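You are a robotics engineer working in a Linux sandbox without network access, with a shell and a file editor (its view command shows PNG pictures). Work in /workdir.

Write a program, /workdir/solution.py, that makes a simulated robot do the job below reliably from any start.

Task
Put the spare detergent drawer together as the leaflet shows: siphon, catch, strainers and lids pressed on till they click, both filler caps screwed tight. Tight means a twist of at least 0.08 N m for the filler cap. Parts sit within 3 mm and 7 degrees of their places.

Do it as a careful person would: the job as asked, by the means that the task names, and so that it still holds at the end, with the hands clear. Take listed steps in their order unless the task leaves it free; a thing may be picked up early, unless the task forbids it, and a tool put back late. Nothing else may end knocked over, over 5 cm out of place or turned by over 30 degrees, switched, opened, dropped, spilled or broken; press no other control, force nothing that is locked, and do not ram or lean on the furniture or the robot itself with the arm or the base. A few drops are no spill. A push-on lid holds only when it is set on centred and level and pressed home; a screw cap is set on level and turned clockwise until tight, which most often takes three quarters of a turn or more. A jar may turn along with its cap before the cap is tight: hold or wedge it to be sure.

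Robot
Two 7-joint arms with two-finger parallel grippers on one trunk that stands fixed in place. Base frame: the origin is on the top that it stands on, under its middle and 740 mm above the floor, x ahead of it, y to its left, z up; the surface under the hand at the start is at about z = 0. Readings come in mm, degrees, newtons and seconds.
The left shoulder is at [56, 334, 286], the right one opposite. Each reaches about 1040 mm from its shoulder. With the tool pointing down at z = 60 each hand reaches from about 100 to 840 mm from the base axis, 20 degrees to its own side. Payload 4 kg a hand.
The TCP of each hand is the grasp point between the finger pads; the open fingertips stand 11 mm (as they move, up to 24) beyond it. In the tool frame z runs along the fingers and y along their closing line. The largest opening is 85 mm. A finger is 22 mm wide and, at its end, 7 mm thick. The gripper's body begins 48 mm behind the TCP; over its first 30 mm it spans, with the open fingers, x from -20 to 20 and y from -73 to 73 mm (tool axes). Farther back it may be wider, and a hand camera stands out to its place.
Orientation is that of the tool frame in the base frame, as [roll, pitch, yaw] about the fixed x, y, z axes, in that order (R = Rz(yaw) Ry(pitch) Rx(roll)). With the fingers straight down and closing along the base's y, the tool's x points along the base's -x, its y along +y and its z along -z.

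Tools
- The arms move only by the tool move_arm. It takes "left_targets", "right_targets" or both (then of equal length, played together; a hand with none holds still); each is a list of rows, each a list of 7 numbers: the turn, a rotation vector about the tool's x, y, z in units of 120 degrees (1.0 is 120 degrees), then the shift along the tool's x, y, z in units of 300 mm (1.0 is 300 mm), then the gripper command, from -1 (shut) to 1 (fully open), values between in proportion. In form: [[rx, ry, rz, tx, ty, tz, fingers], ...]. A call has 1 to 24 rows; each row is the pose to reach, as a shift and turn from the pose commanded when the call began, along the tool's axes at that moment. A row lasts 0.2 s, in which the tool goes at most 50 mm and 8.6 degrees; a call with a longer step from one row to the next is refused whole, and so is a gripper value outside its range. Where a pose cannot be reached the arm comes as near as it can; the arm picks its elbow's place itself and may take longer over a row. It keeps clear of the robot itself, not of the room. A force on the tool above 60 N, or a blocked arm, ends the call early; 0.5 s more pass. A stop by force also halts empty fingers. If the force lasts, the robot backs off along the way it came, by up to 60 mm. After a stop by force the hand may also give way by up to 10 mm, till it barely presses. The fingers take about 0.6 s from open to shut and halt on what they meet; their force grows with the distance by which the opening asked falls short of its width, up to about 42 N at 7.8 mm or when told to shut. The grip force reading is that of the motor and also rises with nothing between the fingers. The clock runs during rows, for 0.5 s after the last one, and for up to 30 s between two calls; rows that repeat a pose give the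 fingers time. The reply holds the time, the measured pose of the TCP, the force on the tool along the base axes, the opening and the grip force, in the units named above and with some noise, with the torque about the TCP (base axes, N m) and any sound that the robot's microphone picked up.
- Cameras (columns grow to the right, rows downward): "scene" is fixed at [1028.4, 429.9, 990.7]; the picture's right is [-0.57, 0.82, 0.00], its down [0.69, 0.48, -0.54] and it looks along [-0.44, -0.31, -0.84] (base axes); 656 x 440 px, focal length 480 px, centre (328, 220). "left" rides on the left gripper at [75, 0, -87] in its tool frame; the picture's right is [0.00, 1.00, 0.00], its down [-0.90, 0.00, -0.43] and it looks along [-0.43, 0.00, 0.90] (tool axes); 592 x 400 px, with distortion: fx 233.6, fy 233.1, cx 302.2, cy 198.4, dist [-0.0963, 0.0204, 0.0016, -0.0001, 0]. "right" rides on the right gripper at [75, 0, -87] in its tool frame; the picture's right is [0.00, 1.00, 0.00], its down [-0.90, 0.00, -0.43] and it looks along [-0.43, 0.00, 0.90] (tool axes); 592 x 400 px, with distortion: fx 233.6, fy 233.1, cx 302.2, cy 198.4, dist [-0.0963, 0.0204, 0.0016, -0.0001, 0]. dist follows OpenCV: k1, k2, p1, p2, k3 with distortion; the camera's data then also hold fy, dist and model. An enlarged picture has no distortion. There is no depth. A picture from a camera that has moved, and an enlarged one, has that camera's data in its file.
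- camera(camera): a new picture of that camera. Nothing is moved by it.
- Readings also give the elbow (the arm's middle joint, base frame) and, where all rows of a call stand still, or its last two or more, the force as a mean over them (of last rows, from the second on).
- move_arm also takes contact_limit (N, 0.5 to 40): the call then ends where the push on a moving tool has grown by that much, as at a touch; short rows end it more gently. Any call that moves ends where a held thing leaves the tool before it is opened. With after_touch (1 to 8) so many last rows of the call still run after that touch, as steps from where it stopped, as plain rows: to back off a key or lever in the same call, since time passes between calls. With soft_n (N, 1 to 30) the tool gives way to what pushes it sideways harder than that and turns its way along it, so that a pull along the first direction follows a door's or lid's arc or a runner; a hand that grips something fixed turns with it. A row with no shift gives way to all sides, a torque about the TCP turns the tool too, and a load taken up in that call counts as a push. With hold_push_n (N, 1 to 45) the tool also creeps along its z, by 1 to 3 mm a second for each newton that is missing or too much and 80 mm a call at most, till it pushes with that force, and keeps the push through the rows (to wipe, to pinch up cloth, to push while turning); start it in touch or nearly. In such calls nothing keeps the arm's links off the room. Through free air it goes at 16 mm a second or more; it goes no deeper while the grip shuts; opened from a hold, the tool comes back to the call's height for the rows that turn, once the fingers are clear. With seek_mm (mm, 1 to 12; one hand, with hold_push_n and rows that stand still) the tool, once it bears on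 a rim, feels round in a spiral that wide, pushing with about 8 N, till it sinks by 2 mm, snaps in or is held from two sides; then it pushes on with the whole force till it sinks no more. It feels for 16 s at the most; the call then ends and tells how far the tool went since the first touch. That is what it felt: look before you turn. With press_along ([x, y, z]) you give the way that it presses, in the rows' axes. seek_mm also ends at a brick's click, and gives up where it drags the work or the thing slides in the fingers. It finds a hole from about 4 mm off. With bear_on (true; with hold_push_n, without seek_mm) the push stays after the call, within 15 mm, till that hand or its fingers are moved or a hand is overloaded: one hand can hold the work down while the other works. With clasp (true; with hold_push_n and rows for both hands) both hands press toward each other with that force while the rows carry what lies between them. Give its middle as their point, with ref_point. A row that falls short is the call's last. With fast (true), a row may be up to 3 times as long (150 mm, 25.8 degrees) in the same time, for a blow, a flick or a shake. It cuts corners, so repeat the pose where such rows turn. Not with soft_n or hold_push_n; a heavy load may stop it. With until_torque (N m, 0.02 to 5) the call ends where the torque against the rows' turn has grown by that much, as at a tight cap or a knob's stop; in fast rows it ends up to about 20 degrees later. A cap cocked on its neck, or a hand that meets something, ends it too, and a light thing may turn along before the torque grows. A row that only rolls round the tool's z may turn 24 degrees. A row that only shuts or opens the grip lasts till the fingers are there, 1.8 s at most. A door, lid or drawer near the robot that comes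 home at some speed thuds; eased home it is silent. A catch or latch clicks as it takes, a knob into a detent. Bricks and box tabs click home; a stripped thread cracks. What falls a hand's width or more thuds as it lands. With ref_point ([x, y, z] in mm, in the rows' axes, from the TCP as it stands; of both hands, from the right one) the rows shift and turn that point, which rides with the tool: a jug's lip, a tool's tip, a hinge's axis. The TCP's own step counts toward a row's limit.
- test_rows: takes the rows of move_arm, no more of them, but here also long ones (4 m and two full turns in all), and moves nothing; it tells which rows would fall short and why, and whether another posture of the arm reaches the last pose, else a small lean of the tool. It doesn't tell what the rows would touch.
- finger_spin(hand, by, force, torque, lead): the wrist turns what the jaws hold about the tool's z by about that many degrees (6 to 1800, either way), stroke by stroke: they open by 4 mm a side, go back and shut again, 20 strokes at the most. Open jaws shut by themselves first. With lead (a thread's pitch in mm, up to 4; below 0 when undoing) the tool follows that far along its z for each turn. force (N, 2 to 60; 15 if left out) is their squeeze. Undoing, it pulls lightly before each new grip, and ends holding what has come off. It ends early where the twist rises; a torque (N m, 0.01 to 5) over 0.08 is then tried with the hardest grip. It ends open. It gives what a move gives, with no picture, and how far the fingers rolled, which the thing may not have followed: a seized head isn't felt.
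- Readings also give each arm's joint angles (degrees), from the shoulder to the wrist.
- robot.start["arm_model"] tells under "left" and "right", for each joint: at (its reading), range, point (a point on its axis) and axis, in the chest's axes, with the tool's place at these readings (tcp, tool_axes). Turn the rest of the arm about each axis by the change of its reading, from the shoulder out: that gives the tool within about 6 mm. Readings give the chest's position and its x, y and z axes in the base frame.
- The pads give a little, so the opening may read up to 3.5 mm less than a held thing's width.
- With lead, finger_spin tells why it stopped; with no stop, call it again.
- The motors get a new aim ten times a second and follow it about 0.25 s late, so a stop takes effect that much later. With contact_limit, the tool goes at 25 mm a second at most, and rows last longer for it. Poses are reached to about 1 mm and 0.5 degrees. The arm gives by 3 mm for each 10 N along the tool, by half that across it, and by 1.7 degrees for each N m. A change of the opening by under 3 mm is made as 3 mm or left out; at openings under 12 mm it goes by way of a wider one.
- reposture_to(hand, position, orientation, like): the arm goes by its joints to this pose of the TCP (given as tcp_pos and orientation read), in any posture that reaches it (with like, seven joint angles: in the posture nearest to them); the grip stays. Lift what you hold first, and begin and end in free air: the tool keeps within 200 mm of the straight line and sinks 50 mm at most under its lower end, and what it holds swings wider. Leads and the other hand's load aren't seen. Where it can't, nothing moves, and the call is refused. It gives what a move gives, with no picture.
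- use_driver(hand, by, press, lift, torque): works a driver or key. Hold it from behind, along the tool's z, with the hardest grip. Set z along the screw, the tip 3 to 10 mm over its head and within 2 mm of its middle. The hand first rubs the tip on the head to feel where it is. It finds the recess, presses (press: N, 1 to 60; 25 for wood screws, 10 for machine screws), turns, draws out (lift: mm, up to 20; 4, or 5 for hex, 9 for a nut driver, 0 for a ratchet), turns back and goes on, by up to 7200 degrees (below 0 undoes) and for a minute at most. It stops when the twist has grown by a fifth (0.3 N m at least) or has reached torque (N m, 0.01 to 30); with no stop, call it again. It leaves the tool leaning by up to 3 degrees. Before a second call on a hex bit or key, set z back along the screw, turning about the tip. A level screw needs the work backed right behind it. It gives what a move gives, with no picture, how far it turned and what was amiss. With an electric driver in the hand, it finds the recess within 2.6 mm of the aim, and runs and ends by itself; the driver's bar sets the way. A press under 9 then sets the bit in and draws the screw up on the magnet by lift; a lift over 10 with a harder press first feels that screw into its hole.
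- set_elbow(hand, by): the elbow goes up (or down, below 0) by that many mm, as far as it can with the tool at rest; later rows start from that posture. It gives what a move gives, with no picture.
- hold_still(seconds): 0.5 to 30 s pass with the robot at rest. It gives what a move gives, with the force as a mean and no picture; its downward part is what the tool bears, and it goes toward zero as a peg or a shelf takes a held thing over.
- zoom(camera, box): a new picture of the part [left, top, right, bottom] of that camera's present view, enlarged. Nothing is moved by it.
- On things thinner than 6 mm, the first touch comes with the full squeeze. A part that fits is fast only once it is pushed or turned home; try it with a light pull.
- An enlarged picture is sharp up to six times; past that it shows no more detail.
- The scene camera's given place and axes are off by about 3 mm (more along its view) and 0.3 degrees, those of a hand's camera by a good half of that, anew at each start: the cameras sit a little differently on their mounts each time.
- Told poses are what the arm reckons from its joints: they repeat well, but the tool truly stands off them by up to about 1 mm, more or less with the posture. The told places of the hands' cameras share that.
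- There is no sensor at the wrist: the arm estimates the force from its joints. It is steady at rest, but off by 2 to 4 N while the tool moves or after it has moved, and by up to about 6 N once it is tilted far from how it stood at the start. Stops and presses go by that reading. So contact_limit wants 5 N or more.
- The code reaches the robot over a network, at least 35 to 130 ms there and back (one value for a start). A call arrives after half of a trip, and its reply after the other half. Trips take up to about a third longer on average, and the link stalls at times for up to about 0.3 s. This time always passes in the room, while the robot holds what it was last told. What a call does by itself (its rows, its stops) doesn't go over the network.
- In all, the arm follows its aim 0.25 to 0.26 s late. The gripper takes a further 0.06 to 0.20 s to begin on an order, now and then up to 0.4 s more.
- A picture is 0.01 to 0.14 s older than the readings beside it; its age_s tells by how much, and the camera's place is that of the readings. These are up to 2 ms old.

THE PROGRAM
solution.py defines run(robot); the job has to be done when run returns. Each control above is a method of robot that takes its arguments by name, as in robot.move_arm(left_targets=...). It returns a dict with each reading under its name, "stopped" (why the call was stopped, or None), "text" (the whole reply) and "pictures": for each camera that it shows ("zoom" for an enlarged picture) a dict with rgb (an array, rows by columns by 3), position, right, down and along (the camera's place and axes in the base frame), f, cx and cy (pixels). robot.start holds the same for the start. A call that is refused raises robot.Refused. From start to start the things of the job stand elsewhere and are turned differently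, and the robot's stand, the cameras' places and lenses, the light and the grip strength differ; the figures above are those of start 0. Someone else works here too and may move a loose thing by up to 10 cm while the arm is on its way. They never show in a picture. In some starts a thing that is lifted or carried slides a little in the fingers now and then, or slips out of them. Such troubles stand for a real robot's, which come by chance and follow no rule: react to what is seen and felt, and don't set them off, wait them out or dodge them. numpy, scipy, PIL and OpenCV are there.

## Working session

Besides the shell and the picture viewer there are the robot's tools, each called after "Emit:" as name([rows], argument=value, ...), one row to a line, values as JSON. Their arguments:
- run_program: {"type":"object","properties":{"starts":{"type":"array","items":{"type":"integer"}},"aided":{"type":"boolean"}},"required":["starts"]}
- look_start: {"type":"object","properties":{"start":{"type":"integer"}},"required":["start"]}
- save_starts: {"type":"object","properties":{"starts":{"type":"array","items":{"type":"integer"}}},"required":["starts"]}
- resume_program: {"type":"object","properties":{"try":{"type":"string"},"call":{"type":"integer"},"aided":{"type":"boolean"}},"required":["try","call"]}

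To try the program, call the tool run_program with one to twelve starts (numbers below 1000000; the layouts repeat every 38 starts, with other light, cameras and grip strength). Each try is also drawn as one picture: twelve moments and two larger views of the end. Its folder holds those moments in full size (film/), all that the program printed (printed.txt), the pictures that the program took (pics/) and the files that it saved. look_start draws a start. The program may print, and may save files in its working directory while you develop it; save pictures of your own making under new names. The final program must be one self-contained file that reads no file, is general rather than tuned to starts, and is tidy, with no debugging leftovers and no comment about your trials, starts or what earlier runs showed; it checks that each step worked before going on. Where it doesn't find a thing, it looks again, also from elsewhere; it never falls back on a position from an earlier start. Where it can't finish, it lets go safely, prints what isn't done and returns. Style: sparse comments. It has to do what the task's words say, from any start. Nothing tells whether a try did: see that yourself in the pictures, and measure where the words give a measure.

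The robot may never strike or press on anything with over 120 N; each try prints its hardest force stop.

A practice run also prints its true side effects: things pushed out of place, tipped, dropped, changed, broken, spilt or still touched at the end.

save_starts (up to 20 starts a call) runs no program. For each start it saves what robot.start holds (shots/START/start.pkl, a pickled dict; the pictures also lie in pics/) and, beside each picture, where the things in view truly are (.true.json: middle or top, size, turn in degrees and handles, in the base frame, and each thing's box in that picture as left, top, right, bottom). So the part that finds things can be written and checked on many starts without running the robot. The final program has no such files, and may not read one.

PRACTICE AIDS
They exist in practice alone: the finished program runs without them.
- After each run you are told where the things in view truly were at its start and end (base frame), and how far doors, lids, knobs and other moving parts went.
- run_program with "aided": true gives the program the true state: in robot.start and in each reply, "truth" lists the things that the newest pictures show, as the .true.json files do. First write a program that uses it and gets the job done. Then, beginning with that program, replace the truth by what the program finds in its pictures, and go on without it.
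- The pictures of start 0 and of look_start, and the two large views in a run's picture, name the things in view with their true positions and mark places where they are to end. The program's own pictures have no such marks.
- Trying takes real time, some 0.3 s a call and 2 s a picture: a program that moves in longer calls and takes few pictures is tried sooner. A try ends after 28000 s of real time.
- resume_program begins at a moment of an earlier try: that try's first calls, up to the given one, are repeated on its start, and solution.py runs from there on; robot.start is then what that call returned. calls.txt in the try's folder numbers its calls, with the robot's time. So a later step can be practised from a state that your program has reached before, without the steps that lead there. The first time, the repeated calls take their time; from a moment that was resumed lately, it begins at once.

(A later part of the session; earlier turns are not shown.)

View /workdir/v/a.png

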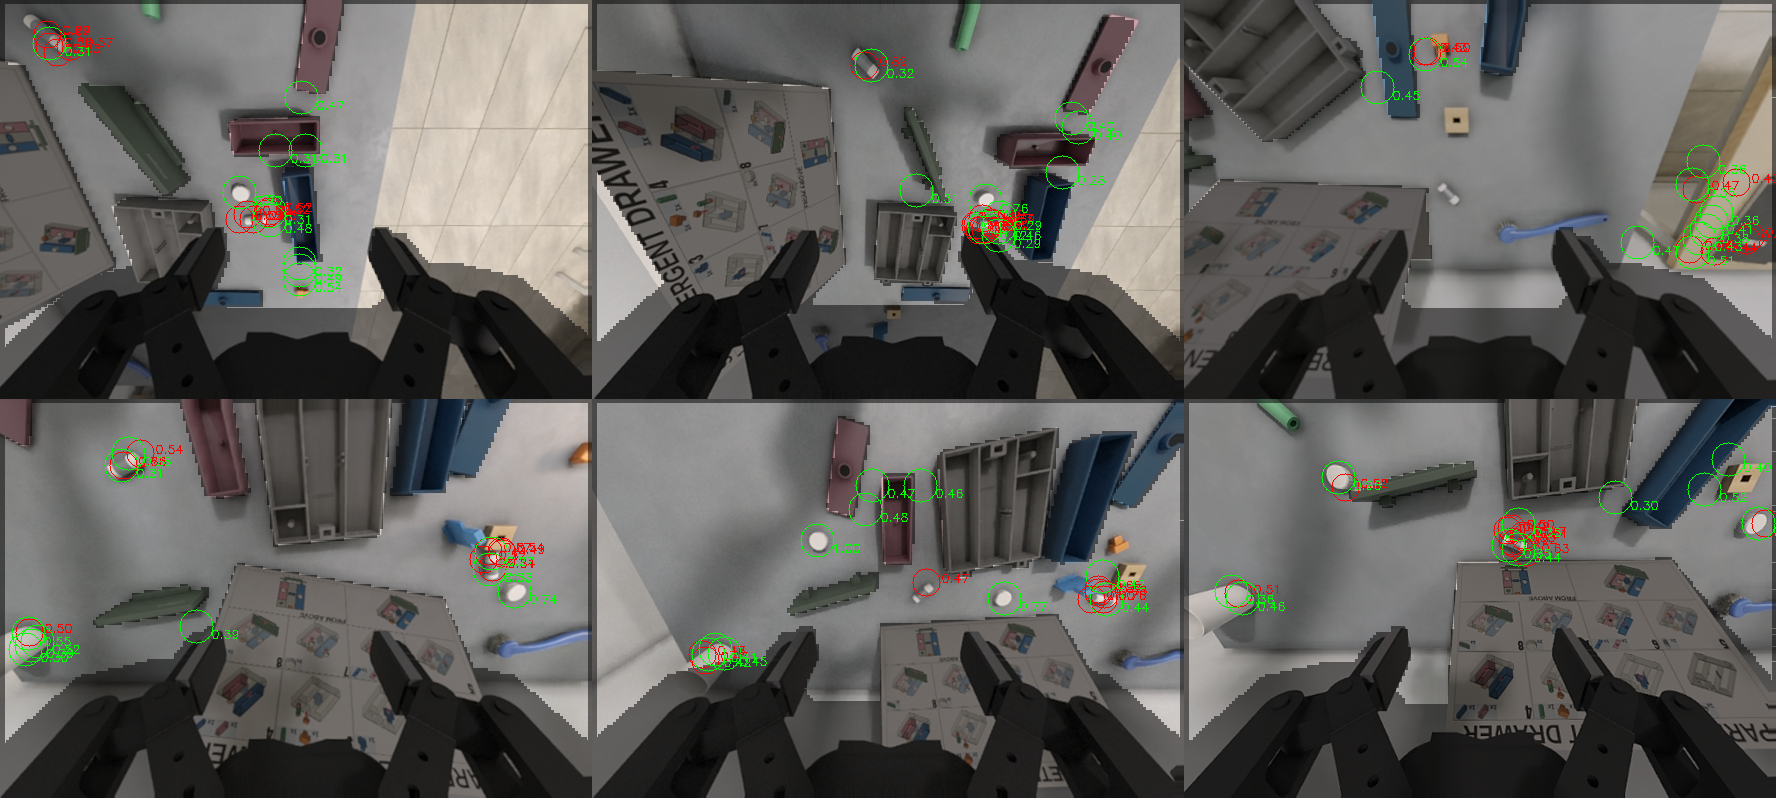

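```bash
cd /workdir && export OPENBLAS_NUM_THREADS=1 && python3 - <<'EOF'
def sub(p,*pairs):
    s=open(p).read()
    for a,b in zip(pairs[::2],pairs[1::2]):
        assert a in s,(p,a); s=s.replace(a,b)
    open(p,'w').write(s)
open('dev/sub.py','w').write('''def sub(p,*pairs):
    s=open(p).read()
    for a,b in zip(pairs[::2],pairs[1::2]):
        assert a in s,(p,a); s=s.replace(a,b)
    open(p,'w').write(s)
def between(p,a,b,new):
    s=open(p).read(); i=s.index(a); j=s.index(b,i) if b else len(s); open(p,'w').write(s[:i]+new+s[j:])
''')
exec(open('dev/sub.py').read())
sub('src/a_geometry.py',"unit(np.stack([t - np.clip(t, -half, half), nearest], 1))]","unit(np.stack([t - np.clip(t, -half, half), nearest], 1) + 1e-6)]")
sub('dev/truth.py',"R=turn(Z,t['yaw']+90)@turn(X,90)","R=turn(Z,t['yaw']+(90 if n=='siphon' else -90))@turn(X,90)")
sub('src/b_parts.py',"        self.fast = False\n\n    @property\n    def T","        self.fast, self.trust, self.mishaps = False, 0.0, 0\n\n    @property\n    def T",
"        self.base = self.local = None\n        self.fast = False\n","        self.base = self.local = None\n        self.fast, self.trust = False, 0.0\n")
sub('src/c_vision.py',"self.T, self.score, self.seen, self.covariance = T, score, seen, covariance","self.T, self.score, self.seen, self.covariance = T, score, seen, covariance\n        self.worth = 0.0")
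sub('src/e_hand.py','''    def push(self, force, rows=8, **options):
        """Press straight down with a force; the hand then still presses."""
        return self.call('move_arm', **{f'{self.name}_targets': self.rows(self.aim, stay=rows - 1)},
                         hold_push_n=force, press_along=(-self.T[2, :3]).tolist(), **options)
''','''    def push(self, force, rows=8, roll=0.0):
        """Press straight down with a force, perhaps rolling clockwise; the hand then still presses."""
        targets = self.rows(self.aim @ pose(turn(Z, roll)), stay=rows - 1)
        return self.call('move_arm', **{f'{self.name}_targets': targets},
                         hold_push_n=force, press_along=(-self.T[2, :3]).tolist())
''',"self.load, self.fingers, self.clicks, self.calibrated = None, 1.0, 0, False","self.load, self.held_width = None, 0.0\n        self.fingers, self.clicks, self.calibrated = 1.0, 0, False")
p='src/h_sight.py'
sub(p,"    PLAIN = 0.2  # the least worth of a sighting that is believed\n","    LIKELY, SURE = 0.2, 0.4  # the worth of a sighting that counts, and of those that settle where a thing is\n",
"best.worth < self.PLAIN","best.worth < self.LIKELY","                thing.put(best.T)\n                self.room","                thing.put(best.T)\n                thing.trust = 1.0\n                self.room",
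'''            guesses = [(thing, thing.T) for thing in group if thing.known]
            for thing in group:
''','''            former = [(thing, thing.T, thing.trust) for thing in group if thing.known]
            guesses = [(thing, twisted(T, np.r_[0, 0, 0, 0, 0, angle], thing.middle))
                       for thing, T, _ in former for angle in (0, np.pi)]
            for thing in group:
''',
'''                if thing and found.worth > self.PLAIN and kind.shape.boxes.at(found.T).gap(self.room.obstacles())[0] > -8:
                    thing.put(found.T)
                    self.room.take_in(thing)
''','''                overlap = -kind.shape.boxes.at(found.T).gap(self.room.obstacles(clutter=False))[0]
                if thing and found.worth > self.LIKELY and overlap < 8:
                    thing.put(found.T)
                    thing.trust = found.worth + sum(trust for old, T, trust in former if old.kind is kind
                                                    and np.linalg.norm(apply(T, kind.shape.middle) - thing.middle) < 8)
                    self.room.take_in(thing)
''',
'''            if all(thing.known for thing in wanted):
                return views
            screens = self.room.screens()
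            unseen = weights * np.prod([1 - 0.8 * self.in_sight(view, spots, screens) for view in views], 0)
''','''            if all(thing.trust > self.SURE for thing in wanted):
                break
            screens = self.room.screens()
            unseen = weights * np.prod([1 - 0.8 * self.in_sight(view, spots, screens) for view in views], 0)
            unseen *= 1 if any(not thing.known for thing in wanted) else 0.01
            for thing in (t for t in wanted if t.known and t.trust <= self.SURE):
                unseen += 2 * (np.linalg.norm((spots - thing.middle)[:, :2], axis=1) < thing.shape.reach + 40)
''',
'''        raise Trouble('not found: ' + ', '.join(thing.name for thing in wanted if not thing.known))
''','''        if not all(thing.known for thing in wanted):
            raise Trouble('not found: ' + ', '.join(thing.name for thing in wanted if not thing.known))
        return views
''',
'''        return self.scan(hand, [t for t in self.things if not t.known and self.tray.known], ways)
''','''        view = hand.look()
        if self.tray.known:
            doubtful = [t for t in self.things if t.known and t.trust <= self.SURE and t.base is None
                        and self.in_sight(view, around(t.shape, t.T, 0), self.room.screens([t])).mean() > 0.3]
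            self.scan(hand, view, [t for t in self.things if not t.known] + doubtful, ways)
        return view
''',
'''    def scan(self, hand, things, ways=1):''','''    def scan(self, hand, whole, things, ways=1):''',
"        whole = hand.look()\n","","                    self.room.take_in(thing)\n        return whole\n","                    self.room.take_in(thing)\n",
'''    def find_large(self):
        """Find the leaflet and the tray with all three cameras at once."""
        height''','''    def overview(self):
        """Whole pictures from all three cameras."""
        height''',
'''        views = [hand.look() for hand in self.hands]
        views.append(View(picture, blockers=arms, balance=table_balance(View(picture, blockers=arms))))
''','''        scene = View(picture, blockers=arms, balance=table_balance(View(picture, blockers=arms)))
        return [hand.look() for hand in self.hands] + [scene]

    def find_large(self):
        views = self.overview()
''',
'''        if best.score < 0.35:
            raise Trouble('the drawer is not where it was')
''','''        if best.score < 0.35:
            views, prior = self.overview(), spread((12, 12, 0), (0, 0, 8))
            starts = [shifted(tray.T, step) for step in table_grid(35, (-105, 106), (-105, 106))]
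            fits = [fit(drawer, levelled(T), views, prior, None, screens, wobble=3.0) for T in starts]
            tray.put(max(fits, key=lambda found: found.score).T)
            raise Trouble('the drawer is not where it was')
''')
sub('src/f_plan.py','''    def obstacles(self, without=None):''','''    def obstacles(self, without=None, clutter=True):''',"for t in standing] + self.clutter, self.tall())","for t in standing] + self.clutter * clutter, self.tall())")
EOF
cat > src/i_job.py <<'EOF'


# ---------------------------------------------------------------- the job

class Job(Sight):
    def close_on(self, hand, part, width, sure=Z):
        """Grip a part whose place is known best along the tool's direction sure."""
        hand.grip(0)
        if not width - 4 < hand.opening < width + 2.5:
            closed = hand.opening
            hand.grip(max(closed, width) + 2 * PLAY)
            raise Trouble(f'the fingers closed to {closed:.0f} mm on the {part.name}')
        part.put(part.T, hand)
        hand.load, hand.held_width = part, hand.opening
        part.gripped, part.sure, part.mishaps = part.local, unit(sure * (1, 0, 1)), 0

    def let_go(self, hand, base=None):
        part, hand.load = hand.load, None
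        if part.base is hand:
            part.put(part.T, base)
        hand.grip(hand.opening + 2 * PLAY)

    def free_height(self, hand, tool, top):
        """How far above a tool pose the hand and its load are still well clear of everything."""
        heights = np.arange(0, top, 3.0)
        boxes = hand.boxes().at(shifted(np.tile(tool, (len(heights), 1, 1)), heights[:, None] * Z))
        near = (boxes.gap(self.room.obstacles()) < 6) | (lowest(boxes) < 10)
        return heights[near].max(initial=0) + 3

    def take(self, part, leg):
        """Pick a part up; if it lies otherwise than planned for, only note how it lies."""
        take, i = leg.take, leg.index
        hand, width, rise = take.hand, take.grasps.widths[i], take.rise[i]
        planned = part.T @ take.turn[i]

        def lying():
            turns = part.T @ part.kind.symmetries
            return turns[angle_between(turns, planned).argmin()]

        def tool(height=0.0):
            return shifted(lying() @ take.grasps.poses[i], height * Z)

        self.travel(hand, tool(rise), take.q[i], tool())
        hand.grip(width + 2 * PLAY)
        self.scan(hand, hand.look(), [part], 1 if abs(part.T[2] @ part.kind.rests[0][2] - 1) < 0 else 9)
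        if not part.known or not hand.is_at(tool(rise), 10):
            return
        hand.move(tool(rise))
        hand.move(tool(self.free_height(hand, tool(), rise)), 20)
        found = self.identify(part, [hand.look(around(part.shape, part.T, 12))], part.T, 0.6)
        if found.worth < 0.15:
            raise Trouble(f'the {part.name} is no longer where it was')
        part.put(found.T)
        hand.move(tool(hand.aim[2, 3] - tool()[2, 3]))
        hand.move(tool(), contact_limit=12)
        self.close_on(hand, part, width, hand.T[2, :3])
        self.rise(hand)
        self.check_load(hand)

    def hand_over(self, part, meeting):
        first, second = part.base, part.base.other

        def tool(distance):
            return part.T @ meeting.grasp @ pose(p=-distance * Z)

        self.travel(first, meeting.giving, meeting.first)
        self.check_load(first)
        self.travel(second, tool(70), meeting.second)
        second.grip(meeting.width + 2 * PLAY)
        start = second.aim
        try:
            for distance in (70, 28):
                if distance < 70:
                    second.move(tool(distance), 20)
                found = self.measure(part, [second.look(around(part.shape, part.T, 8))], spread(1.2, 0.7))
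                if found.score < 0.35:
                    raise Trouble(f'the {second.name} hand does not see the {part.name}')
                part.put(found.T, first)
            second.move(tool(0), contact_limit=10)
            self.close_on(second, part, meeting.width)
        except Trouble:
            second.feel(start, 20)
            raise
        self.let_go(first)
        first.move(first.aim @ pose(p=-70 * Z), 20)
        self.check_load(second)

    def set_down(self, part, leg):
        hand, give = part.base, leg.give

        def tool(height=0.0):
            return shifted(leg.target @ give.turn[0] @ inverse(part.local), height * Z)

        self.travel(hand, tool(give.rise[0]), give.q[0], tool())
        hand.move(tool(self.free_height(hand, tool(), give.rise[0]) + 10), 20)
        hand.feel(tool(-4), 3, contact_limit=6)
        self.let_go(hand)
        part.put(leg.target)
        self.rise(hand)

    def feel_in(self, hand, part, tool):
        """Dip the part at likely spots round its reckoned seat until it gets past the rim."""
        seat, ahead = part.home[:3, :3], hand.T[:3, 0] * (1, 1, 0)
        random = np.random.default_rng(0)
        guesses = random.normal(size=(600, 2)) * 0.7 + random.normal(size=(600, 1)) * 0.8 * (unit(ahead) @ seat)[:2]
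        guesses[0], chances = 0, np.ones(len(guesses))
        nearness = np.exp(-(((guesses[:, None] - guesses) / part.play) ** 2).sum(-1) / 2)
        for attempt in range(12):
            spot = seat[:, :2] @ guesses[(nearness @ chances).argmax() if attempt else 0]
            hand.move(shifted(tool(part.entry + 2.5), spot), 6)
            hand.feel(shifted(tool(part.entry - 4), spot), 1.2, contact_limit=6)
            if part.offset[2] < part.entry - 3:
                return
            chances *= 1 - 0.9 * np.exp(-(((guesses - part.offset[:2]) / part.play) ** 4).sum(-1))
        raise Trouble(f'the {part.name} does not go into its place')

    def press(self, hand, clicks):
        """Push harder and harder until there is a click."""
        for force in (15, 25, 35, 45):
            if hand.clicks == clicks:
                hand.push(force)
        hand.push(1, 5)
        return hand.clicks > clicks

    def is_tight(self, hand):
        """Grip the cap, pin the drawer to the table through it and feel whether the cap resists turning."""
        hand.grip(0)
        hand.push(15, 5)
        start = hand.moment[2]
        for _ in range(6):
            hand.push(15, 3, 2)
            if hand.moment[2] - start > 0.35:
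                break
        tight = hand.moment[2] - start > 0.35
        hand.push(1, 4, -2)
        return tight

    def screw(self, hand, part):
        self.let_go(hand, part.parent)
        for _ in range(7):
            reply = hand.call('finger_spin', hand=hand.name, by=180, torque=0.06, lead=3)
            hand.set_fingers(hand.opening)
            self.check_drawer(hand, part)
            if reply['stopped']:
                tight = self.is_tight(hand)
                hand.grip(hand.opening + 2 * PLAY)
                if tight:
                    return
        raise Trouble(f'the {part.name} does not get tight')

    def insert(self, part, give):
        """Put a held part in its place; if things stand otherwise than planned for, only note how."""
        hand, rise = part.base, give.rise[0]

        def tool(height=0.0):
            return shifted(part.home @ give.turn[0], height * Z) @ inverse(part.local)

        if part.joint == 'screw':
            sweep = hand.boxes().at(tool() @ part.kind.symmetries[::2]).flat()
            if sweep.gap(self.room.other_arm(hand, 20))[0] < 0:
                self.make_way(hand.other, sweep)
        self.travel(hand, tool(rise), give.q[0], tool())
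        for close in (False, True):
            if close:
                hand.move(tool(rise))
                hand.move(tool(self.free_height(hand, tool(), rise)), 20)
            before = tool()
            self.check_load(hand)
            self.check_drawer(hand, part)
            if np.linalg.norm((tool() - before)[:3, 3]) > 12 or angle_between(tool(), before) > 8:
                return self.rise(hand)
        clicks = hand.clicks
        self.feel_in(hand, part, tool)
        hand.feel(shifted(hand.aim, -(part.offset[2] + 1) * Z), 4, contact_limit=8)
        if part.joint == 'screw':
            self.screw(hand, part)
        else:
            if part.joint == 'click':
                clicked = self.press(hand, clicks)
            elif part.offset[2] > 2:
                hand.push(12)
                hand.push(1, 5)
            if part.offset[2] > 3.5:
                raise Trouble(f'the {part.name} sticks on its way in')
            self.let_go(hand, part.parent)
        self.rise(hand, 130)
        self.check_drawer(hand, part)
        found = self.measure(part, [hand.look(around(part.shape, part.home, 10))], spread((0.7, 0.7, 2), 1),
                             part.home @ give.turn[0])
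        part.put(part.home, part.parent)
        part.fast = True

    def recover(self, part):
        """After a step has gone wrong: see who still holds what, and get the hands clear."""
        for hand in self.hands:
            if hand.load:
                hand.feel(hand.aim, stay=3)
                if hand.opening < hand.held_width - 5:
                    hand.load = None
                    if part.base is hand:
                        part.forget()
        part.mishaps += 1
        for hand in self.hands:
            self.rise(hand)

    def bring(self, part):
        """Take the steps that get a part into its place, and others where they fail."""
        failures = 0
        for _ in range(40):
            if part.fast:
                return
            try:
                if not part.known:
                    self.search([part], part.last_seen * (1, 1, 0), 130, (200, 330), 9)
                held = part.base in self.hands
                leg = Planner(self.room, part, failures).next_leg(held and part.mishaps > 1)
                if not held:
                    self.take(part, leg)
                elif leg.meeting:
                    self.hand_over(part, leg.meeting)
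                elif leg.target is not None:
                    self.set_down(part, leg)
                else:
                    self.insert(part, leg.give)
            except Trouble:
                failures += 1
                if failures > 8:
                    raise
                self.recover(part)
        raise Trouble(f'the {part.name} does not get to its place')
EOF
python3 - <<'EOF'
exec(open('/workdir/dev/sub.py').read())
sub('/workdir/src/i_job.py',"self.scan(hand, hand.look(), [part], 1 if abs(part.T[2] @ part.kind.rests[0][2] - 1) < 0 else 9)","self.scan(hand, hand.look(), [part])")
sub('/workdir/dev/spy.py',"for _n in('take',","for _n in('is_tight','take',","_wrap(_n,_n not in('make_way',))","_wrap(_n,_n not in('make_way','is_tight','press','screw'))",
'''_QUIET=("identify",)''','''_QUIET=("identify",)
_ident=Sight.identify
def identify(self,thing,views,start,*a,**k):
    F=_ident(self,thing,views,start,*a,**k)
    if sys._getframe(1).f_code.co_name=='take':
        _N[0]+=1; log(f'   fit{_N[0]} low s={F.score:.2f} w={F.worth:.2f} d={apply(F.T,thing.shape.middle)-thing.middle}'); cv2.imwrite(f'fit{_N[0]:03d}.jpg',_draw(views[0],[(thing.shape,F.T)]))
    return F
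Sight.identify=identify
_scan=Sight.scan
def scan(self,hand,whole,things,*a):
    old={t:(t.T,t.trust,t.middle) for t in things if t.known}; _scan(self,hand,whole,things,*a)
    log('   scan',hand.name,*[t.name[:11]+(':LOST' if not t.known else f':{t.trust:.2f}' if t not in old else f':{t.trust-old[t][1]:+.2f} d={t.middle-old[t][2]} a={angle_between(old[t][0]@t.kind.symmetries,t.T).min():.0f}') for t in things if t.known or t in old])
Sight.scan=scan''')
EOF
cat > dev/e9.py <<'EOF'
def run(robot):
    job=Job(robot)
    try:
        job.survey()
        for p in job.parts: job.bring(p)
        log('ALL DONE')
    except Exception: log(traceback.format_exc()[-700:])
    log('cpu',time.process_time())
EOF
(python3 dev/fake.py 22 dev/spy.py dev/e9.py & python3 dev/fake.py 7 dev/spy.py dev/e9.py move3 slip9 move7; wait); grep -v 'fit\| cont=\| hold=' /tmp/f7/log.txt | cut -c1-150 | head -90
```

```text
   SLIP release catch
7 time 112 cpu 20 not in: ['release catch', 'siphon cap', 'detergent tank', 'softener tank', 'strainer of the detergent tank', 'strainer of the softener tank', 'detergent lid', 'softener lid', 'filler cap of the detergent lid', 'filler cap of the softener lid', 'drawer front']
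22 time 115 cpu 22 not in: ['release catch', 'siphon cap', 'detergent tank', 'softener tank', 'strainer of the detergent tank', 'strainer of the softener tank', 'detergent lid', 'softener lid', 'filler cap of the detergent lid', 'filler cap of the softener lid', 'drawer front']
   0.0 #0 survey
   5.3    scan left block:0.80 release cat:0.68 siphon cap:0.71 detergent t:0.79 strainer of:0.31 filler cap :0.54 filler cap :0.54 drawer fron:0.23
   7.3    scan right powder flap:0.66 softener ta:0.66 strainer of:0.36 softener li:0.56 strainer of:+0.29 d=[0.1 0.  0. ] a=180 drawer fron:+0.52 d=[
   7.3 #49 search
  10.3    scan right detergent l:0.63 strainer of:+0.37 d=[-0. -0.  0.] a=0
  10.3 #56 take powder flap cost 7 right
  10.3 #56 make_way left
  17.4    scan right powder flap:+0.68 d=[0.1 0.1 0. ] a=0
  22.6 #69 insert powder flap
  39.8 #89 take release catch cost 16 left
  46.4    scan left release cat:+0.56 d=[0.4 0.5 0.1] a=2
  52.0 #102 hand_over release catch
  66.8   TROUBLE the fingers closed to 12 mm on the release catch
  68.1 #114 recover release catch
  69.4 #115 hand_over release catch
  89.0   TROUBLE the fingers closed to 12 mm on the release catch
  90.3 #128 recover release catch
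  91.6 #129 hand_over release catch
 102.5   TROUBLE the fingers closed to 18 mm on the release catch
 103.8 #140 recover release catch
 105.1 #141 hand_over release catch
 108.4   #142 reposture_to the held thing left the tool 
 108.4   TROUBLE the left hand did not arrive: the held thing left the tool
 108.4 #142 recover release catch
 109.7 #143 search
 112.0    scan right release cat:0.53
 112.0   TROUBLE neither hand can take the release catch where it lies
 112.0 #147 recover release catch
 112.0   TROUBLE neither hand can take the release catch where it lies
 112.0 #147 recover release catch
 112.0   TROUBLE neither hand can take the release catch where it lies
 112.0 #147 recover release catch
 112.0   TROUBLE neither hand can take the release catch where it lies
 112.0 #147 recover release catch
 112.0   TROUBLE neither hand can take the release catch where it lies
 112.0 Traceback (most recent call last):
  File "<string>", line 5, in run
  File "/tmp/all.py", line 1826, in bring
    leg = Planner(self.room, part, failures).next_leg(held and part.mishaps > 1)
  File "/tmp/all.py", line 1128, in next_leg
    raise Trouble(f'neither hand can take the {part.name} where it lies')
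Trouble: neither hand can take the release catch where it lies

 112.0 cpu 20.234382695
```

```bash
cd /workdir && export OPENBLAS_NUM_THREADS=1 && python3 - <<'EOF'
exec(open('/workdir/dev/sub.py').read())
sub('dev/fake.py',"w[np.abs(w-np.ptp(L[:,1])-1.5).argmin()]","w[np.abs(w-h.opening+8).argmin()]")
EOF
(python3 dev/fake.py 22 dev/spy.py dev/e9.py & python3 dev/fake.py 7 dev/spy.py dev/e9.py move3 move7; wait); grep -A12 -h 'Traceback' /tmp/f{7,22}/log.txt | cut -c1-150; grep -h TROUBLE /tmp/f{7,22}/log.txt | uniq -f1 | head -20
```

```text
7 time 77 cpu 18 not in: ['release catch', 'siphon cap', 'detergent tank', 'softener tank', 'strainer of the detergent tank', 'strainer of the softener tank', 'detergent lid', 'softener lid', 'filler cap of the detergent lid', 'filler cap of the softener lid', 'drawer front']
   DROP strainer of the detergent tank None
   DROP detergent lid None
   DROP filler cap of the detergent lid None
22 time 364 cpu 56 not in: ['detergent tank', 'strainer of the detergent tank', 'detergent lid', 'filler cap of the detergent lid', 'filler cap of the softener lid', 'drawer front']
  76.8 Traceback (most recent call last):
  File "<string>", line 5, in run
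  File "/tmp/all.py", line 1826, in bring
    leg = Planner(self.room, part, failures).next_leg(held and part.mishaps > 1)
  File "/tmp/all.py", line 1136, in next_leg
    raise Trouble(f'there is no way to bring the {part.name} to its place')
Trouble: there is no way to bring the release catch to its place

  76.8 cpu 18.080077355
  66.4   TROUBLE there is no way to bring the release catch to its place
```

```bash
cd /workdir && tail -32 /tmp/f7/log.txt | head -12 | cut -c1-150; grep -n -A16 'insert detergent tank' /tmp/f22/log.txt | cut -c1-150; tail -3 /tmp/f22/log.txt
```

```text
  56.2   fit17 check_load release catch s=0.75 n=65 d=[-0.2 -0.4 0.1] r=[-0.8 -0.9 0.3]
  56.2   fit18 check_load release catch s=0.76 n=65 d=[0.2 0.4 0.1] r=[-0.9 -0.7 -0.3]
  61.7   fit19 hand_over release catch s=0.50 n=68 d=[0.4 1. -0.1] r=[0. 0. 0.]
  62.9   fit20 hand_over release catch s=0.47 n=67 d=[-0.3 -2.  0.4] r=[-0.2 0.1 -0.1]
  66.4   fit21 check_load release catch s=0.55 n=45 d=[0.5 0.2 -0.1] r=[0.8 -1.3 -6.1]
  66.4   fit22 check_load release catch s=0.40 n=60 d=[0.2 1.8 -1. ] r=[1. 1.3 2.5]
  66.4   TROUBLE there is no way to bring the release catch to its place
  66.4 #113 recover release catch
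  67.7   TROUBLE there is no way to bring the release catch to its place
  67.7 #114 recover release catch
  69.0   TROUBLE there is no way to bring the release catch to its place
  69.0 #115 recover release catch
80: 138.2 #182 insert detergent tank
81- 140.1   fit46 check_load detergent tank s=0.78 n=305 d=[-0. -0.1 -0.1] r=[-0.  1.1 -0. ]
82- 140.1   fit47 check_load detergent tank s=0.83 n=311 d=[0.2 -0.1 -1. ] r=[-0.  0.6 -0. ]
83- 140.3   fit48 check_drawer s=0.64 n=635 d=[-0.2 -0.4 0.2] r=[-0. -0.  0.1]
84- 142.2   fit49 check_load detergent tank s=0.76 n=302 d=[-2.1 -0.1 -0.1] r=[-0.  1.1 -0. ]
85- 142.2   fit50 check_load detergent tank s=0.83 n=311 d=[0.1 -0. -1.1] r=[-0.  0.6 -0. ]
86- 142.4   fit51 check_drawer s=0.63 n=593 d=[-0.2 0.2 0.3] r=[-0. 0. -0.]
87- 144.4   #193 cont=6 off [ 0.  -0.  40.9] F [0. 0. 0.] M [0, 0, 0] o 49.5
88- 146.2   #195 cont=6 off [-0.1 -0.6 40.9] F [0. 0. 0.] M [0, 0, 0] o 49.5
89- 148.0   #197 cont=6 off [ 0.   0.9 40.9] F [0. 0. 0.] M [0, 0, 0] o 49.5
90- 149.8   #199 cont=6 off [-0.  -0.9 40.9] F [0. 0. 0.] M [0, 0, 0] o 49.5
91- 151.6   #201 cont=6 off [ 0.6  0.5 40.9] F [0. 0. 0.] M [0, 0, 0] o 49.5
92- 153.4   #203 cont=6 off [-0.8  0.5 40.9] F [0. 0. 0.] M [0, 0, 0] o 49.5
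93- 155.2   #205 cont=6 off [-0.4 -1.2 40.9] F [0. 0. 0.] M [0, 0, 0] o 49.5
94- 157.6   #207 cont=6 off [ 0.   1.6 37.2] F [0. 0. 0.] M [0, 0, 0] o 49.5
95- 160.1   #208 cont=8 off [-0.   1.6 -1. ] F [0. 0. 0.] M [0, 0, 0] o 49.5
96- 162.1   fit52 check_drawer s=0.64 n=1106 d=[0.2 0.3 0.7] r=[0.  0. -0.1]
97: 162.2   fit53 insert detergent tank s=0.88 n=478 d=[1.1 -0.1 -4.4] r=[0.2 -0.6 0.1]
98- 162.2 #213 take softener tank cost 4 right
99- 165.7    scan right softener ta:+0.75 d=[-0.2  0.4 -0. ] a=0
100- 167.8    fit54 low s=0.60 w=0.60 d=[ 0.2 -0.5 -0.1]
101- 171.1   fit55 check_load softener tank s=0.64 n=304 d=[1.1 0.3 -0.1] r=[-0.4 2.1 0.5]
102- 171.1   fit56 check_load softener tank s=0.70 n=320 d=[0.1 0.2 -2. ] r=[-0.8 0.2 0.1]
103- 171.1 #226 insert softener tank
104- 173.4   fit57 check_load softener tank s=0.63 n=309 d=[1.  0.1 -0. ] r=[-0.1 2.2 0.4]
105- 173.4   fit58 check_load softener tank s=0.75 n=320 d=[0.1 0.2 -1.9] r=[-0.8 0.4 0.1]
106- 173.6   fit59 check_drawer s=0.60 n=670 d=[0.1 0.2 0. ] r=[-0. -0. -0.]
107- 175.5   fit60 check_load softener tank s=0.75 n=320 d=[0. 0. -0.] r=[0. -0. -0.]
108- 175.5   fit61 check_load softener tank s=0.75 n=320 d=[0.  0. -0.1] r=[0. -0.1 -0. ]
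109- 175.7   fit62 check_drawer s=0.61 n=615 d=[-0.3 -0.  0.2] r=[-0. 0. 0.]
110- 178.3   #237 cont=6 off [ 0.  -0.  37.2] F [0. 0. 0.] M [0, 0, 0] o 49.5
111- 180.8   #238 cont=8 off [-0.  0. -1.] F [0. 0. 0.] M [0, 0, 0] o 49.5
112- 182.8   fit63 check_drawer s=0.63 n=1008 d=[0.2 -0.2 0.4] r=[-0.  0.  0.1]
113- 182.9   fit64 insert softener tank s=0.69 n=393 d=[-0.2 0.4 -1.5] r=[-0.1 2.1 -0.4]
AttributeError: 'NoneType' object has no attribute 'base'

 364.2 cpu 55.700298365
```

```bash
cd /workdir && export OPENBLAS_NUM_THREADS=1 && python3 - <<'EOF'
exec(open('/workdir/dev/sub.py').read())
sub('dev/fake.py',"(0 if (np.abs(o[:2])<np.add(p.play,.3)).all() or o[2]<p.entry-3 else p.entry)","(0 if (np.abs(o[:2])<np.add(p.play,1)).all() or o[2]<p.entry-3 else p.entry)",
"if np.hypot(*o[:2])<4 and","if np.hypot(*o[:2])<8 and","            if p is not t: t.base,t.local,p=p.base,p.local,p; t=p\n","            if p is not t: t.base,t.local=p.base,p.local; t=p\n")
sub('src/f_plan.py','''        obstacles = room.obstacles(thing)
        foot''','''        obstacles, slack = room.obstacles(thing), 0 if grasps is thing.kind.grasps else 2.5
        foot''','''                low = lowest(gripper)
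                gap = np.minimum(gripper.gap(obstacles), room.wall_gap(gripper))
                cost[live] += np.where((gap < 0) | (low < 0.2), np.inf, 1.5 * np.exp(-np.abs(gap) / 2.5))
''','''                low = lowest(gripper)
                gap = np.minimum(gripper.gap(obstacles), room.wall_gap(gripper) + 4 * slack)
                cost[live] += np.where(np.minimum(gap, low - 0.2) < -slack, np.inf, 1.5 * np.exp(-gap.clip(-3) / 2.5))
''',"0.08, 5 if self.part.joint == 'screw' else 50)","0.08, 10 if self.part.joint == 'screw' else 55)",
"            for rest in (lying, *(r for r in part.kind.rests if r[2, 2] > 0.99 and r is not lying)):","            for rest in (lying, *(r for r in part.kind.rests if r is not lying and (r[2, 2] > 0.99 or any_way))):",
"    def relays(self, takes):","    def relays(self, takes, any_way=False):",
'''        if best is None:
            raise Trouble(f'there is no way''','''        if best is None:
            best = min(filter(None, self.relays(takes, True)), key=lambda leg: leg.cost, default=None)
        if best is None:
            raise Trouble(f'there is no way''')
EOF
(python3 dev/fake.py 22 dev/spy.py dev/e9.py & python3 dev/fake.py 7 dev/spy.py dev/e9.py move3 move7; wait); grep -A12 -h 'Traceback' /tmp/f{7,22}/log.txt | cut -c1-150; grep -h TROUBLE /tmp/f{7,22}/log.txt | uniq -f1 | head -20
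```

```text
22 time 1636 cpu 531 not in: ['strainer of the detergent tank', 'strainer of the softener tank', 'detergent lid', 'softener lid', 'filler cap of the detergent lid', 'filler cap of the softener lid', 'drawer front']
Still running in the background as job /tmp/bash_jobs.1000/33b3910f8cbc (pid 4793).
```

```bash
cd /workdir && kill -- -$(cat /tmp/bash_jobs.1000/33b3910f8cbc/pid); for i in 22 7; do grep -v 'fit\| cont=\| hold=' /tmp/f$i/log.txt | cut -c1-150 | sed -n '/take strainer/,$p' | head -24; echo; done; tail -3 /tmp/f7/log.txt | cut -c1-150
```

```text
 170.2 #227 take strainer of the detergent tank cost 14 right
 181.0    scan right strainer of:+0.30 d=[ 0.3 -0.1  0.1] a=180
 181.0 #234 take strainer of the detergent tank cost 14 right
 183.5    scan right strainer of:+0.31 d=[-1.1  0.2 -0. ] a=180
 183.5 #244 take strainer of the detergent tank cost 14 right
 185.7    scan right strainer of:+0.30 d=[ 1.1 -0.2  0.1] a=180
 185.7 #251 take strainer of the detergent tank cost 14 right
 188.2    scan right strainer of:+0.31 d=[-0.1  0.   0.1] a=0
 193.6 #269 set_down strainer of the detergent tank cost 17 right
 207.1 #275 take strainer of the detergent tank cost 4 left
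 207.1 #275 make_way right
 216.8    scan left strainer of:LOST
 216.8 #283 search
 219.0    scan left
 221.6    scan left strainer of:0.20
 221.6 #298 make_way left
 228.6    scan right strainer of:LOST
 228.6 #307 make_way right
 236.1    scan left
 239.5    scan left
 245.4    scan left
 248.0    scan left strainer of:0.22
 250.8    scan left strainer of:+0.21 d=[2.  1.5 0. ] a=3
 250.8 #340 take strainer of the detergent tank cost 14 left

 227.4 #302 take strainer of the detergent tank cost 14 left
 230.7    scan left strainer of:+0.29 d=[-0.1 -0.   0.1] a=0
 232.8   TROUBLE the strainer of the detergent tank is no longer where it was
 232.8 #313 recover strainer of the detergent tank
 233.7 #314 take strainer of the detergent tank cost 15 right
 233.7 #314 make_way left
 241.4    scan right strainer of:-0.60 d=[40.1 40.  -0. ] a=0
 241.4 #322 take strainer of the detergent tank cost 14 right
 244.4    scan right strainer of:+0.31 d=[0.  0.  0.1] a=0
 249.8 #336 hand_over strainer of the detergent tank
 266.3 #348 insert strainer of the detergent tank
 266.3 #348 make_way right
 278.7 #361 press left
 282.9   #363 move_arm  {'heard': 'snap'}
 286.5 #369 take strainer of the softener tank cost 14 left
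 289.7    scan left strainer of:+0.29 d=[0.1 0.1 0.1] a=180
 289.7 #375 take strainer of the softener tank cost 14 left
 289.7 #375 make_way right
 294.4    scan left strainer of:+0.29 d=[-0.1 -0.   0.1] a=0
 299.8 #391 hand_over strainer of the softener tank
 304.6   TROUBLE the right hand has no free way
 304.6 #394 recover strainer of the softener tank
 305.9 #395 set_down strainer of the softener tank cost 18 left
 316.2 #400 take strainer of the softener tank cost 4 left

1558.4    scan right strainer of:LOST
1564.4    scan left strainer of:0.20
1564.4 #2071 make_way right
```

```bash
cd /workdir && python3 - <<'EOF'
exec(open('/workdir/dev/sub.py').read())
sub('dev/fake.py',"        for h in s.H.values(): items+=[(pad","        items=[i for i,t in zip(items,s.all) if 'strainer' not in t.name]+[x for t in s.all if 'strainer' in t.name for x in((t.kind.coloured,t.T,COL['strainer']),(MESH,t.T,(70,70,72)))]\n        for h in s.H.values(): items+=[(pad",
"def faces(solid):","MESH=Shape([lathe([(17.5,8),(17.5,34)])],step=50)\ndef faces(solid):")
EOF
git add -A src dev >/dev/null 2>&1; git -c user.name=a -c user.email=a@b commit -qm "survey + job" ; python3 dev/build.py dev/spy.py dev/e9.py
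```

```text
bash: git: command not found
```

Emit:
run_program(starts=[45,46,60,62])

```text
start 45: the program ran to its end; ended at 745 s after 623 calls; force stops 0; side effects: none; picture: runs/027_start45/film.png
truly, at the start (base frame, mm): detergent drawer tray middle [339.0, -47.0, 23.0], turned -99.0 degrees; powder flap middle [168.0, 341.0, 32.0], turned -155.0 degrees; drawer front middle [386.0, -360.0, 37.0], turned 179.0 degrees; detergent tank middle [286.0, 115.0, 30.0], turned -86.0 degrees; softener tank middle [410.0, -487.0, 30.0], turned -101.0 degrees; siphon cap middle [419.0, -277.0, 11.0], turned 81.0 degrees; release catch middle [402.0, 395.0, 9.0], turned -175.0 degrees; strainer middle [427.0, 186.0, 9.0], turned -171.0 degrees; detergent tank lid middle [65.0, 117.0, 11.0], turned -92.0 degrees; filler cap middle [271.0, 208.0, 8.0], turned 86.0 degrees; softener tank lid middle [142.0, -447.0, 11.0], turned -64.0 degrees; filler cap middle [351.0, -187.0, 8.0], turned 164.0 degrees; leaflet middle [588.0, -23.0, 133.0], turned -92.0 degrees; dish brush middle [598.0, 480.0, 20.0], turned -82.0 degrees; catch block middle [378.0, 280.0, 9.0], turned -90.0 degrees
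truly, at the end (base frame, mm): detergent drawer tray middle [342.0, -50.0, 23.0], turned -104.0 degrees; powder flap middle [340.0, -49.0, 36.0], turned -104.0 degrees; drawer front middle [230.0, -22.0, 38.0], turned -104.0 degrees; detergent tank middle [363.0, 3.0, 34.0], turned -103.0 degrees; softener tank middle [312.0, -100.0, 34.0], turned -103.0 degrees; siphon cap middle [407.0, -123.0, 36.0], turned 167.0 degrees; release catch middle [437.0, -73.0, 45.0], turned 77.0 degrees; strainer middle [363.0, 3.0, 32.0], turned 77.0 degrees; detergent tank lid middle [363.0, 3.0, 69.0], turned -103.0 degrees; filler cap middle [363.0, 3.0, 78.0], turned -138.0 degrees; softener tank lid middle [312.0, -100.0, 69.0], turned -103.0 degrees; filler cap middle [312.0, -100.0, 78.0], turned -15.0 degrees; leaflet middle [588.0, -23.0, 133.0], turned -92.0 degrees; catch block middle [378.0, 280.0, 9.0], turned -90.0 degrees

start 46: the program ran to its end; ended at 736 s after 595 calls; force stops 0; side effects: none; picture: runs/027_start46/film.png
truly, at the start (base frame, mm): detergent drawer tray middle [365.0, -5.0, 23.0], turned -108.0 degrees; powder flap middle [133.0, 403.0, 32.0], turned 17.0 degrees; drawer front middle [443.0, -228.0, 37.0], turned 64.0 degrees; detergent tank middle [288.0, 158.0, 30.0], turned -95.0 degrees; softener tank middle [161.0, 1.0, 30.0], turned -161.0 degrees; siphon cap middle [177.0, -190.0, 11.0], turned -153.0 degrees; release catch middle [488.0, 174.0, 9.0], turned 4.0 degrees; strainer middle [542.0, 346.0, 9.0], turned -102.0 degrees; detergent tank lid middle [416.0, 251.0, 11.0], turned -87.0 degrees; filler cap middle [241.0, 255.0, 8.0], turned 147.0 degrees; strainer middle [292.0, -201.0, 9.0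], turned 86.0 degrees; softener tank lid middle [246.0, -320.0, 11.0], turned 103.0 degrees; filler cap middle [381.0, -422.0, 8.0], turned 156.0 degrees; catch block middle [428.0, 330.0, 9.0], turned -90.0 degrees; leaflet middle [652.0, -4.0, 133.0], turned -84.0 degrees
truly, at the end (base frame, mm): detergent drawer tray middle [363.0, -1.0, 23.0], turned -109.0 degrees; powder flap middle [361.0, 0.0, 36.0], turned 71.0 degrees; drawer front middle [254.0, 38.0, 38.0], turned -109.0 degrees; detergent tank middle [389.0, 49.0, 34.0], turned -109.0 degrees; softener tank middle [326.0, -48.0, 34.0], turned -109.0 degrees; siphon cap middle [419.0, -81.0, 36.0], turned 160.0 degrees; release catch middle [454.0, -33.0, 45.0], turned 71.0 degrees; strainer middle [389.0, 49.0, 32.0], turned 161.0 degrees; detergent tank lid middle [389.0, 49.0, 69.0], turned -109.0 degrees; filler cap middle [389.0, 49.0, 78.0], turned -83.0 degrees; strainer middle [326.0, -48.0, 32.0], turned -109.0 degrees; softener tank lid middle [326.0, -48.0, 69.0], turned 71.0 degrees; filler cap middle [326.0, -48.0, 78.0], turned 135.0 degrees; catch block middle [428.0, 330.0, 9.0], turned -90.0 degrees; leaflet middle [652.0, -4.0, 133.0], turned -84.0 degrees

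start 60: the program ran to its end; ended at 731 s after 659 calls; force stops 0; side effects: dose siphon is still touched; picture: runs/027_start60/film.png
truly, at the start (base frame, mm): detergent drawer tray middle [325.0, 0.0, 23.0], turned -90.0 degrees; powder flap middle [567.0, 311.0, 32.0], turned -133.0 degrees; drawer front middle [430.0, -283.0, 37.0], turned 69.0 degrees; detergent tank middle [340.0, 144.0, 30.0], turned -93.0 degrees; softener tank middle [370.0, -137.0, 30.0], turned 100.0 degrees; siphon cap middle [240.0, -363.0, 11.0], turned 154.0 degrees; release catch middle [266.0, 350.0, 9.0], turned 96.0 degrees; strainer middle [481.0, 51.0, 9.0], turned 169.0 degrees; detergent tank lid middle [252.0, 229.0, 11.0], turned 92.0 degrees; filler cap middle [407.0, 265.0, 8.0], turned 31.0 degrees; strainer middle [495.0, -122.0, 9.0], turned -53.0 degrees; softener tank lid middle [202.0, -255.0, 11.0], turned -75.0 degrees; filler cap middle [226.0, -451.0, 8.0], turned -166.0 degrees; leaflet middle [636.0, -37.0, 133.0], turned -91.0 degrees; catch block middle [428.0, 330.0, 9.0], turned -90.0 degrees
truly, at the end (base frame, mm): detergent drawer tray middle [326.0, -1.0, 23.0], turned -90.0 degrees; powder flap middle [324.0, -2.0, 36.0], turned -90.0 degrees; drawer front middle [430.0, -283.0, 37.0], turned 69.0 degrees; detergent tank middle [340.0, 144.0, 30.0], turned -93.0 degrees; softener tank middle [370.0, -137.0, 30.0], turned 100.0 degrees; siphon cap middle [406.0, -57.0, 71.0], turned -171.0 degrees; release catch middle [423.0, -1.0, 45.0], turned 91.0 degrees; strainer middle [481.0, 51.0, 9.0], turned 169.0 degrees; detergent tank lid middle [252.0, 229.0, 11.0], turned 92.0 degrees; filler cap middle [407.0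, 265.0, 8.0], turned 31.0 degrees; strainer middle [495.0, -122.0, 9.0], turned -53.0 degrees; softener tank lid middle [202.0, -255.0, 11.0], turned -75.0 degrees; filler cap middle [226.0, -451.0, 8.0], turned -166.0 degrees; leaflet middle [636.0, -37.0, 133.0], turned -91.0 degrees; catch block middle [428.0, 330.0, 9.0], turned -90.0 degrees

start 62: the program ran to its end; ended at 805 s after 625 calls; force stops 0; side effects: none; picture: runs/027_start62/film.png
truly, at the start (base frame, mm): detergent drawer tray middle [308.0, 10.0, 23.0], turned -92.0 degrees; powder flap middle [189.0, 370.0, 32.0], turned 176.0 degrees; drawer front middle [423.0, -190.0, 37.0], turned -90.0 degrees; detergent tank middle [262.0, 151.0, 30.0], turned -90.0 degrees; softener tank middle [222.0, -124.0, 30.0], turned -89.0 degrees; siphon cap middle [106.0, -75.0, 11.0], turned -177.0 degrees; release catch middle [512.0, 20.0, 9.0], turned -81.0 degrees; strainer middle [125.0, 260.0, 9.0], turned -179.0 degrees; detergent tank lid middle [289.0, 273.0, 11.0], turned 95.0 degrees; filler cap middle [492.0, 332.0, 8.0], turned -132.0 degrees; strainer middle [496.0, -80.0, 9.0], turned 66.0 degrees; softener tank lid middle [293.0, -222.0, 11.0], turned -79.0 degrees; filler cap middle [265.0, -351.0, 8.0], turned 127.0 degrees; catch block middle [428.0, 330.0, 9.0], turned -90.0 degrees; leaflet middle [674.0, 27.0, 133.0], turned -90.0 degrees
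truly, at the end (base frame, mm): detergent drawer tray middle [308.0, 9.0, 23.0], turned -97.0 degrees; powder flap middle [306.0, 9.0, 36.0], turned 83.0 degrees; drawer front middle [194.0, 24.0, 38.0], turned -97.0 degrees; detergent tank middle [323.0, 64.0, 34.0], turned -97.0 degrees; softener tank middle [282.0, -44.0, 34.0], turned -97.0 degrees; release catch middle [404.0, -3.0, 45.0], turned 83.0 degrees; detergent tank lid middle [323.0, 64.0, 69.0], turned 83.0 degrees; filler cap middle [323.0, 64.0, 78.0], turned 27.0 degrees; strainer middle [282.0, -44.0, 32.0], turned 83.0 degrees; softener tank lid middle [282.0, -44.0, 69.0], turned -97.0 degrees; filler cap middle [282.0, -44.0, 78.0], turned 1.0 degrees; catch block middle [428.0, 330.0, 9.0], turned -90.0 degrees
```

```bash
cd /workdir && for d in runs/027*; do echo $d; grep -A9 'Traceback' $d/log.txt | tail -4 | cut -c1-150; grep  'TROUBLE\|DONE\|LOST\|cpu' $d/log.txt | cut -c1-150 | head -14; done
```

```text
runs/027_start45
  70.7   TROUBLE the release catch is no longer where it was
 744.4 ALL DONE
 744.4 cpu 75.947111602
runs/027_start46
 584.3   TROUBLE the filler cap of the softener lid does not sit in the fingers as it should
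 587.7   TROUBLE the filler cap of the softener lid does not sit in the fingers as it should
 735.0 ALL DONE
 735.0 cpu 72.621616891
runs/027_start60
  74.5   TROUBLE the powder flap sticks on its way in
 112.0   TROUBLE the powder flap does not go into its place
 146.0   TROUBLE the drawer is not where it was
 326.1   TROUBLE the siphon cap does not go into its place
 361.7   TROUBLE the siphon cap does not go into its place
 431.3   TROUBLE the siphon cap does not go into its place
 467.2   TROUBLE the siphon cap does not go into its place
 531.4   TROUBLE the siphon cap does not go into its place
 567.9   TROUBLE the siphon cap does not go into its place
 631.1   TROUBLE the siphon cap does not go into its place
 666.6   TROUBLE the siphon cap does not go into its place
 731.1   TROUBLE the siphon cap does not go into its place
 731.1 cpu 86.206893982
runs/027_start62
 483.6   TROUBLE the softener lid is no longer where it was
 803.9 ALL DONE
 803.9 cpu 100.036763851
```

```bash
cd /workdir && ls && wc -l src/*.py && cat lg && ls runs 2>/dev/null | tail -20
```

```text
dev
lay.py
lg
meas.py
mont.py
ortho.py
pics
runs
shots
solution.py
src
start0
t1.py
t10.py
t11.py
t12.py
t13.py
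t14.py
t15.py
t2.py
t3.py
t4.py
t5.py
t6.py
t7.py
t8.py
t9.py
v
  234 src/a_geometry.py
  285 src/b_parts.py
  190 src/c_vision.py
   87 src/d_arm.py
  126 src/e_hand.py
  307 src/f_plan.py
  120 src/g_search.py
  263 src/h_sight.py
  230 src/i_job.py
 1842 total
#!/bin/bash
# compact log
cat runs/$1*/log.txt | sed 's/  */ /g; s/-0\. /0 /g; s/-0\.\]/0]/g; s/\. / /g; s/\.\]/]/g; s/check_//; s/ of th / /' | cut -c1-${2:-170}
016_start22
017_start22
018_start22
019_start22
020_start22
021_start22
022_start22
023_start22
024_start22
025_start38
025_start40
025_start49
026_start38
026_start40
026_start49
026_start57
027_start45
027_start46
027_start60
027_start62
```

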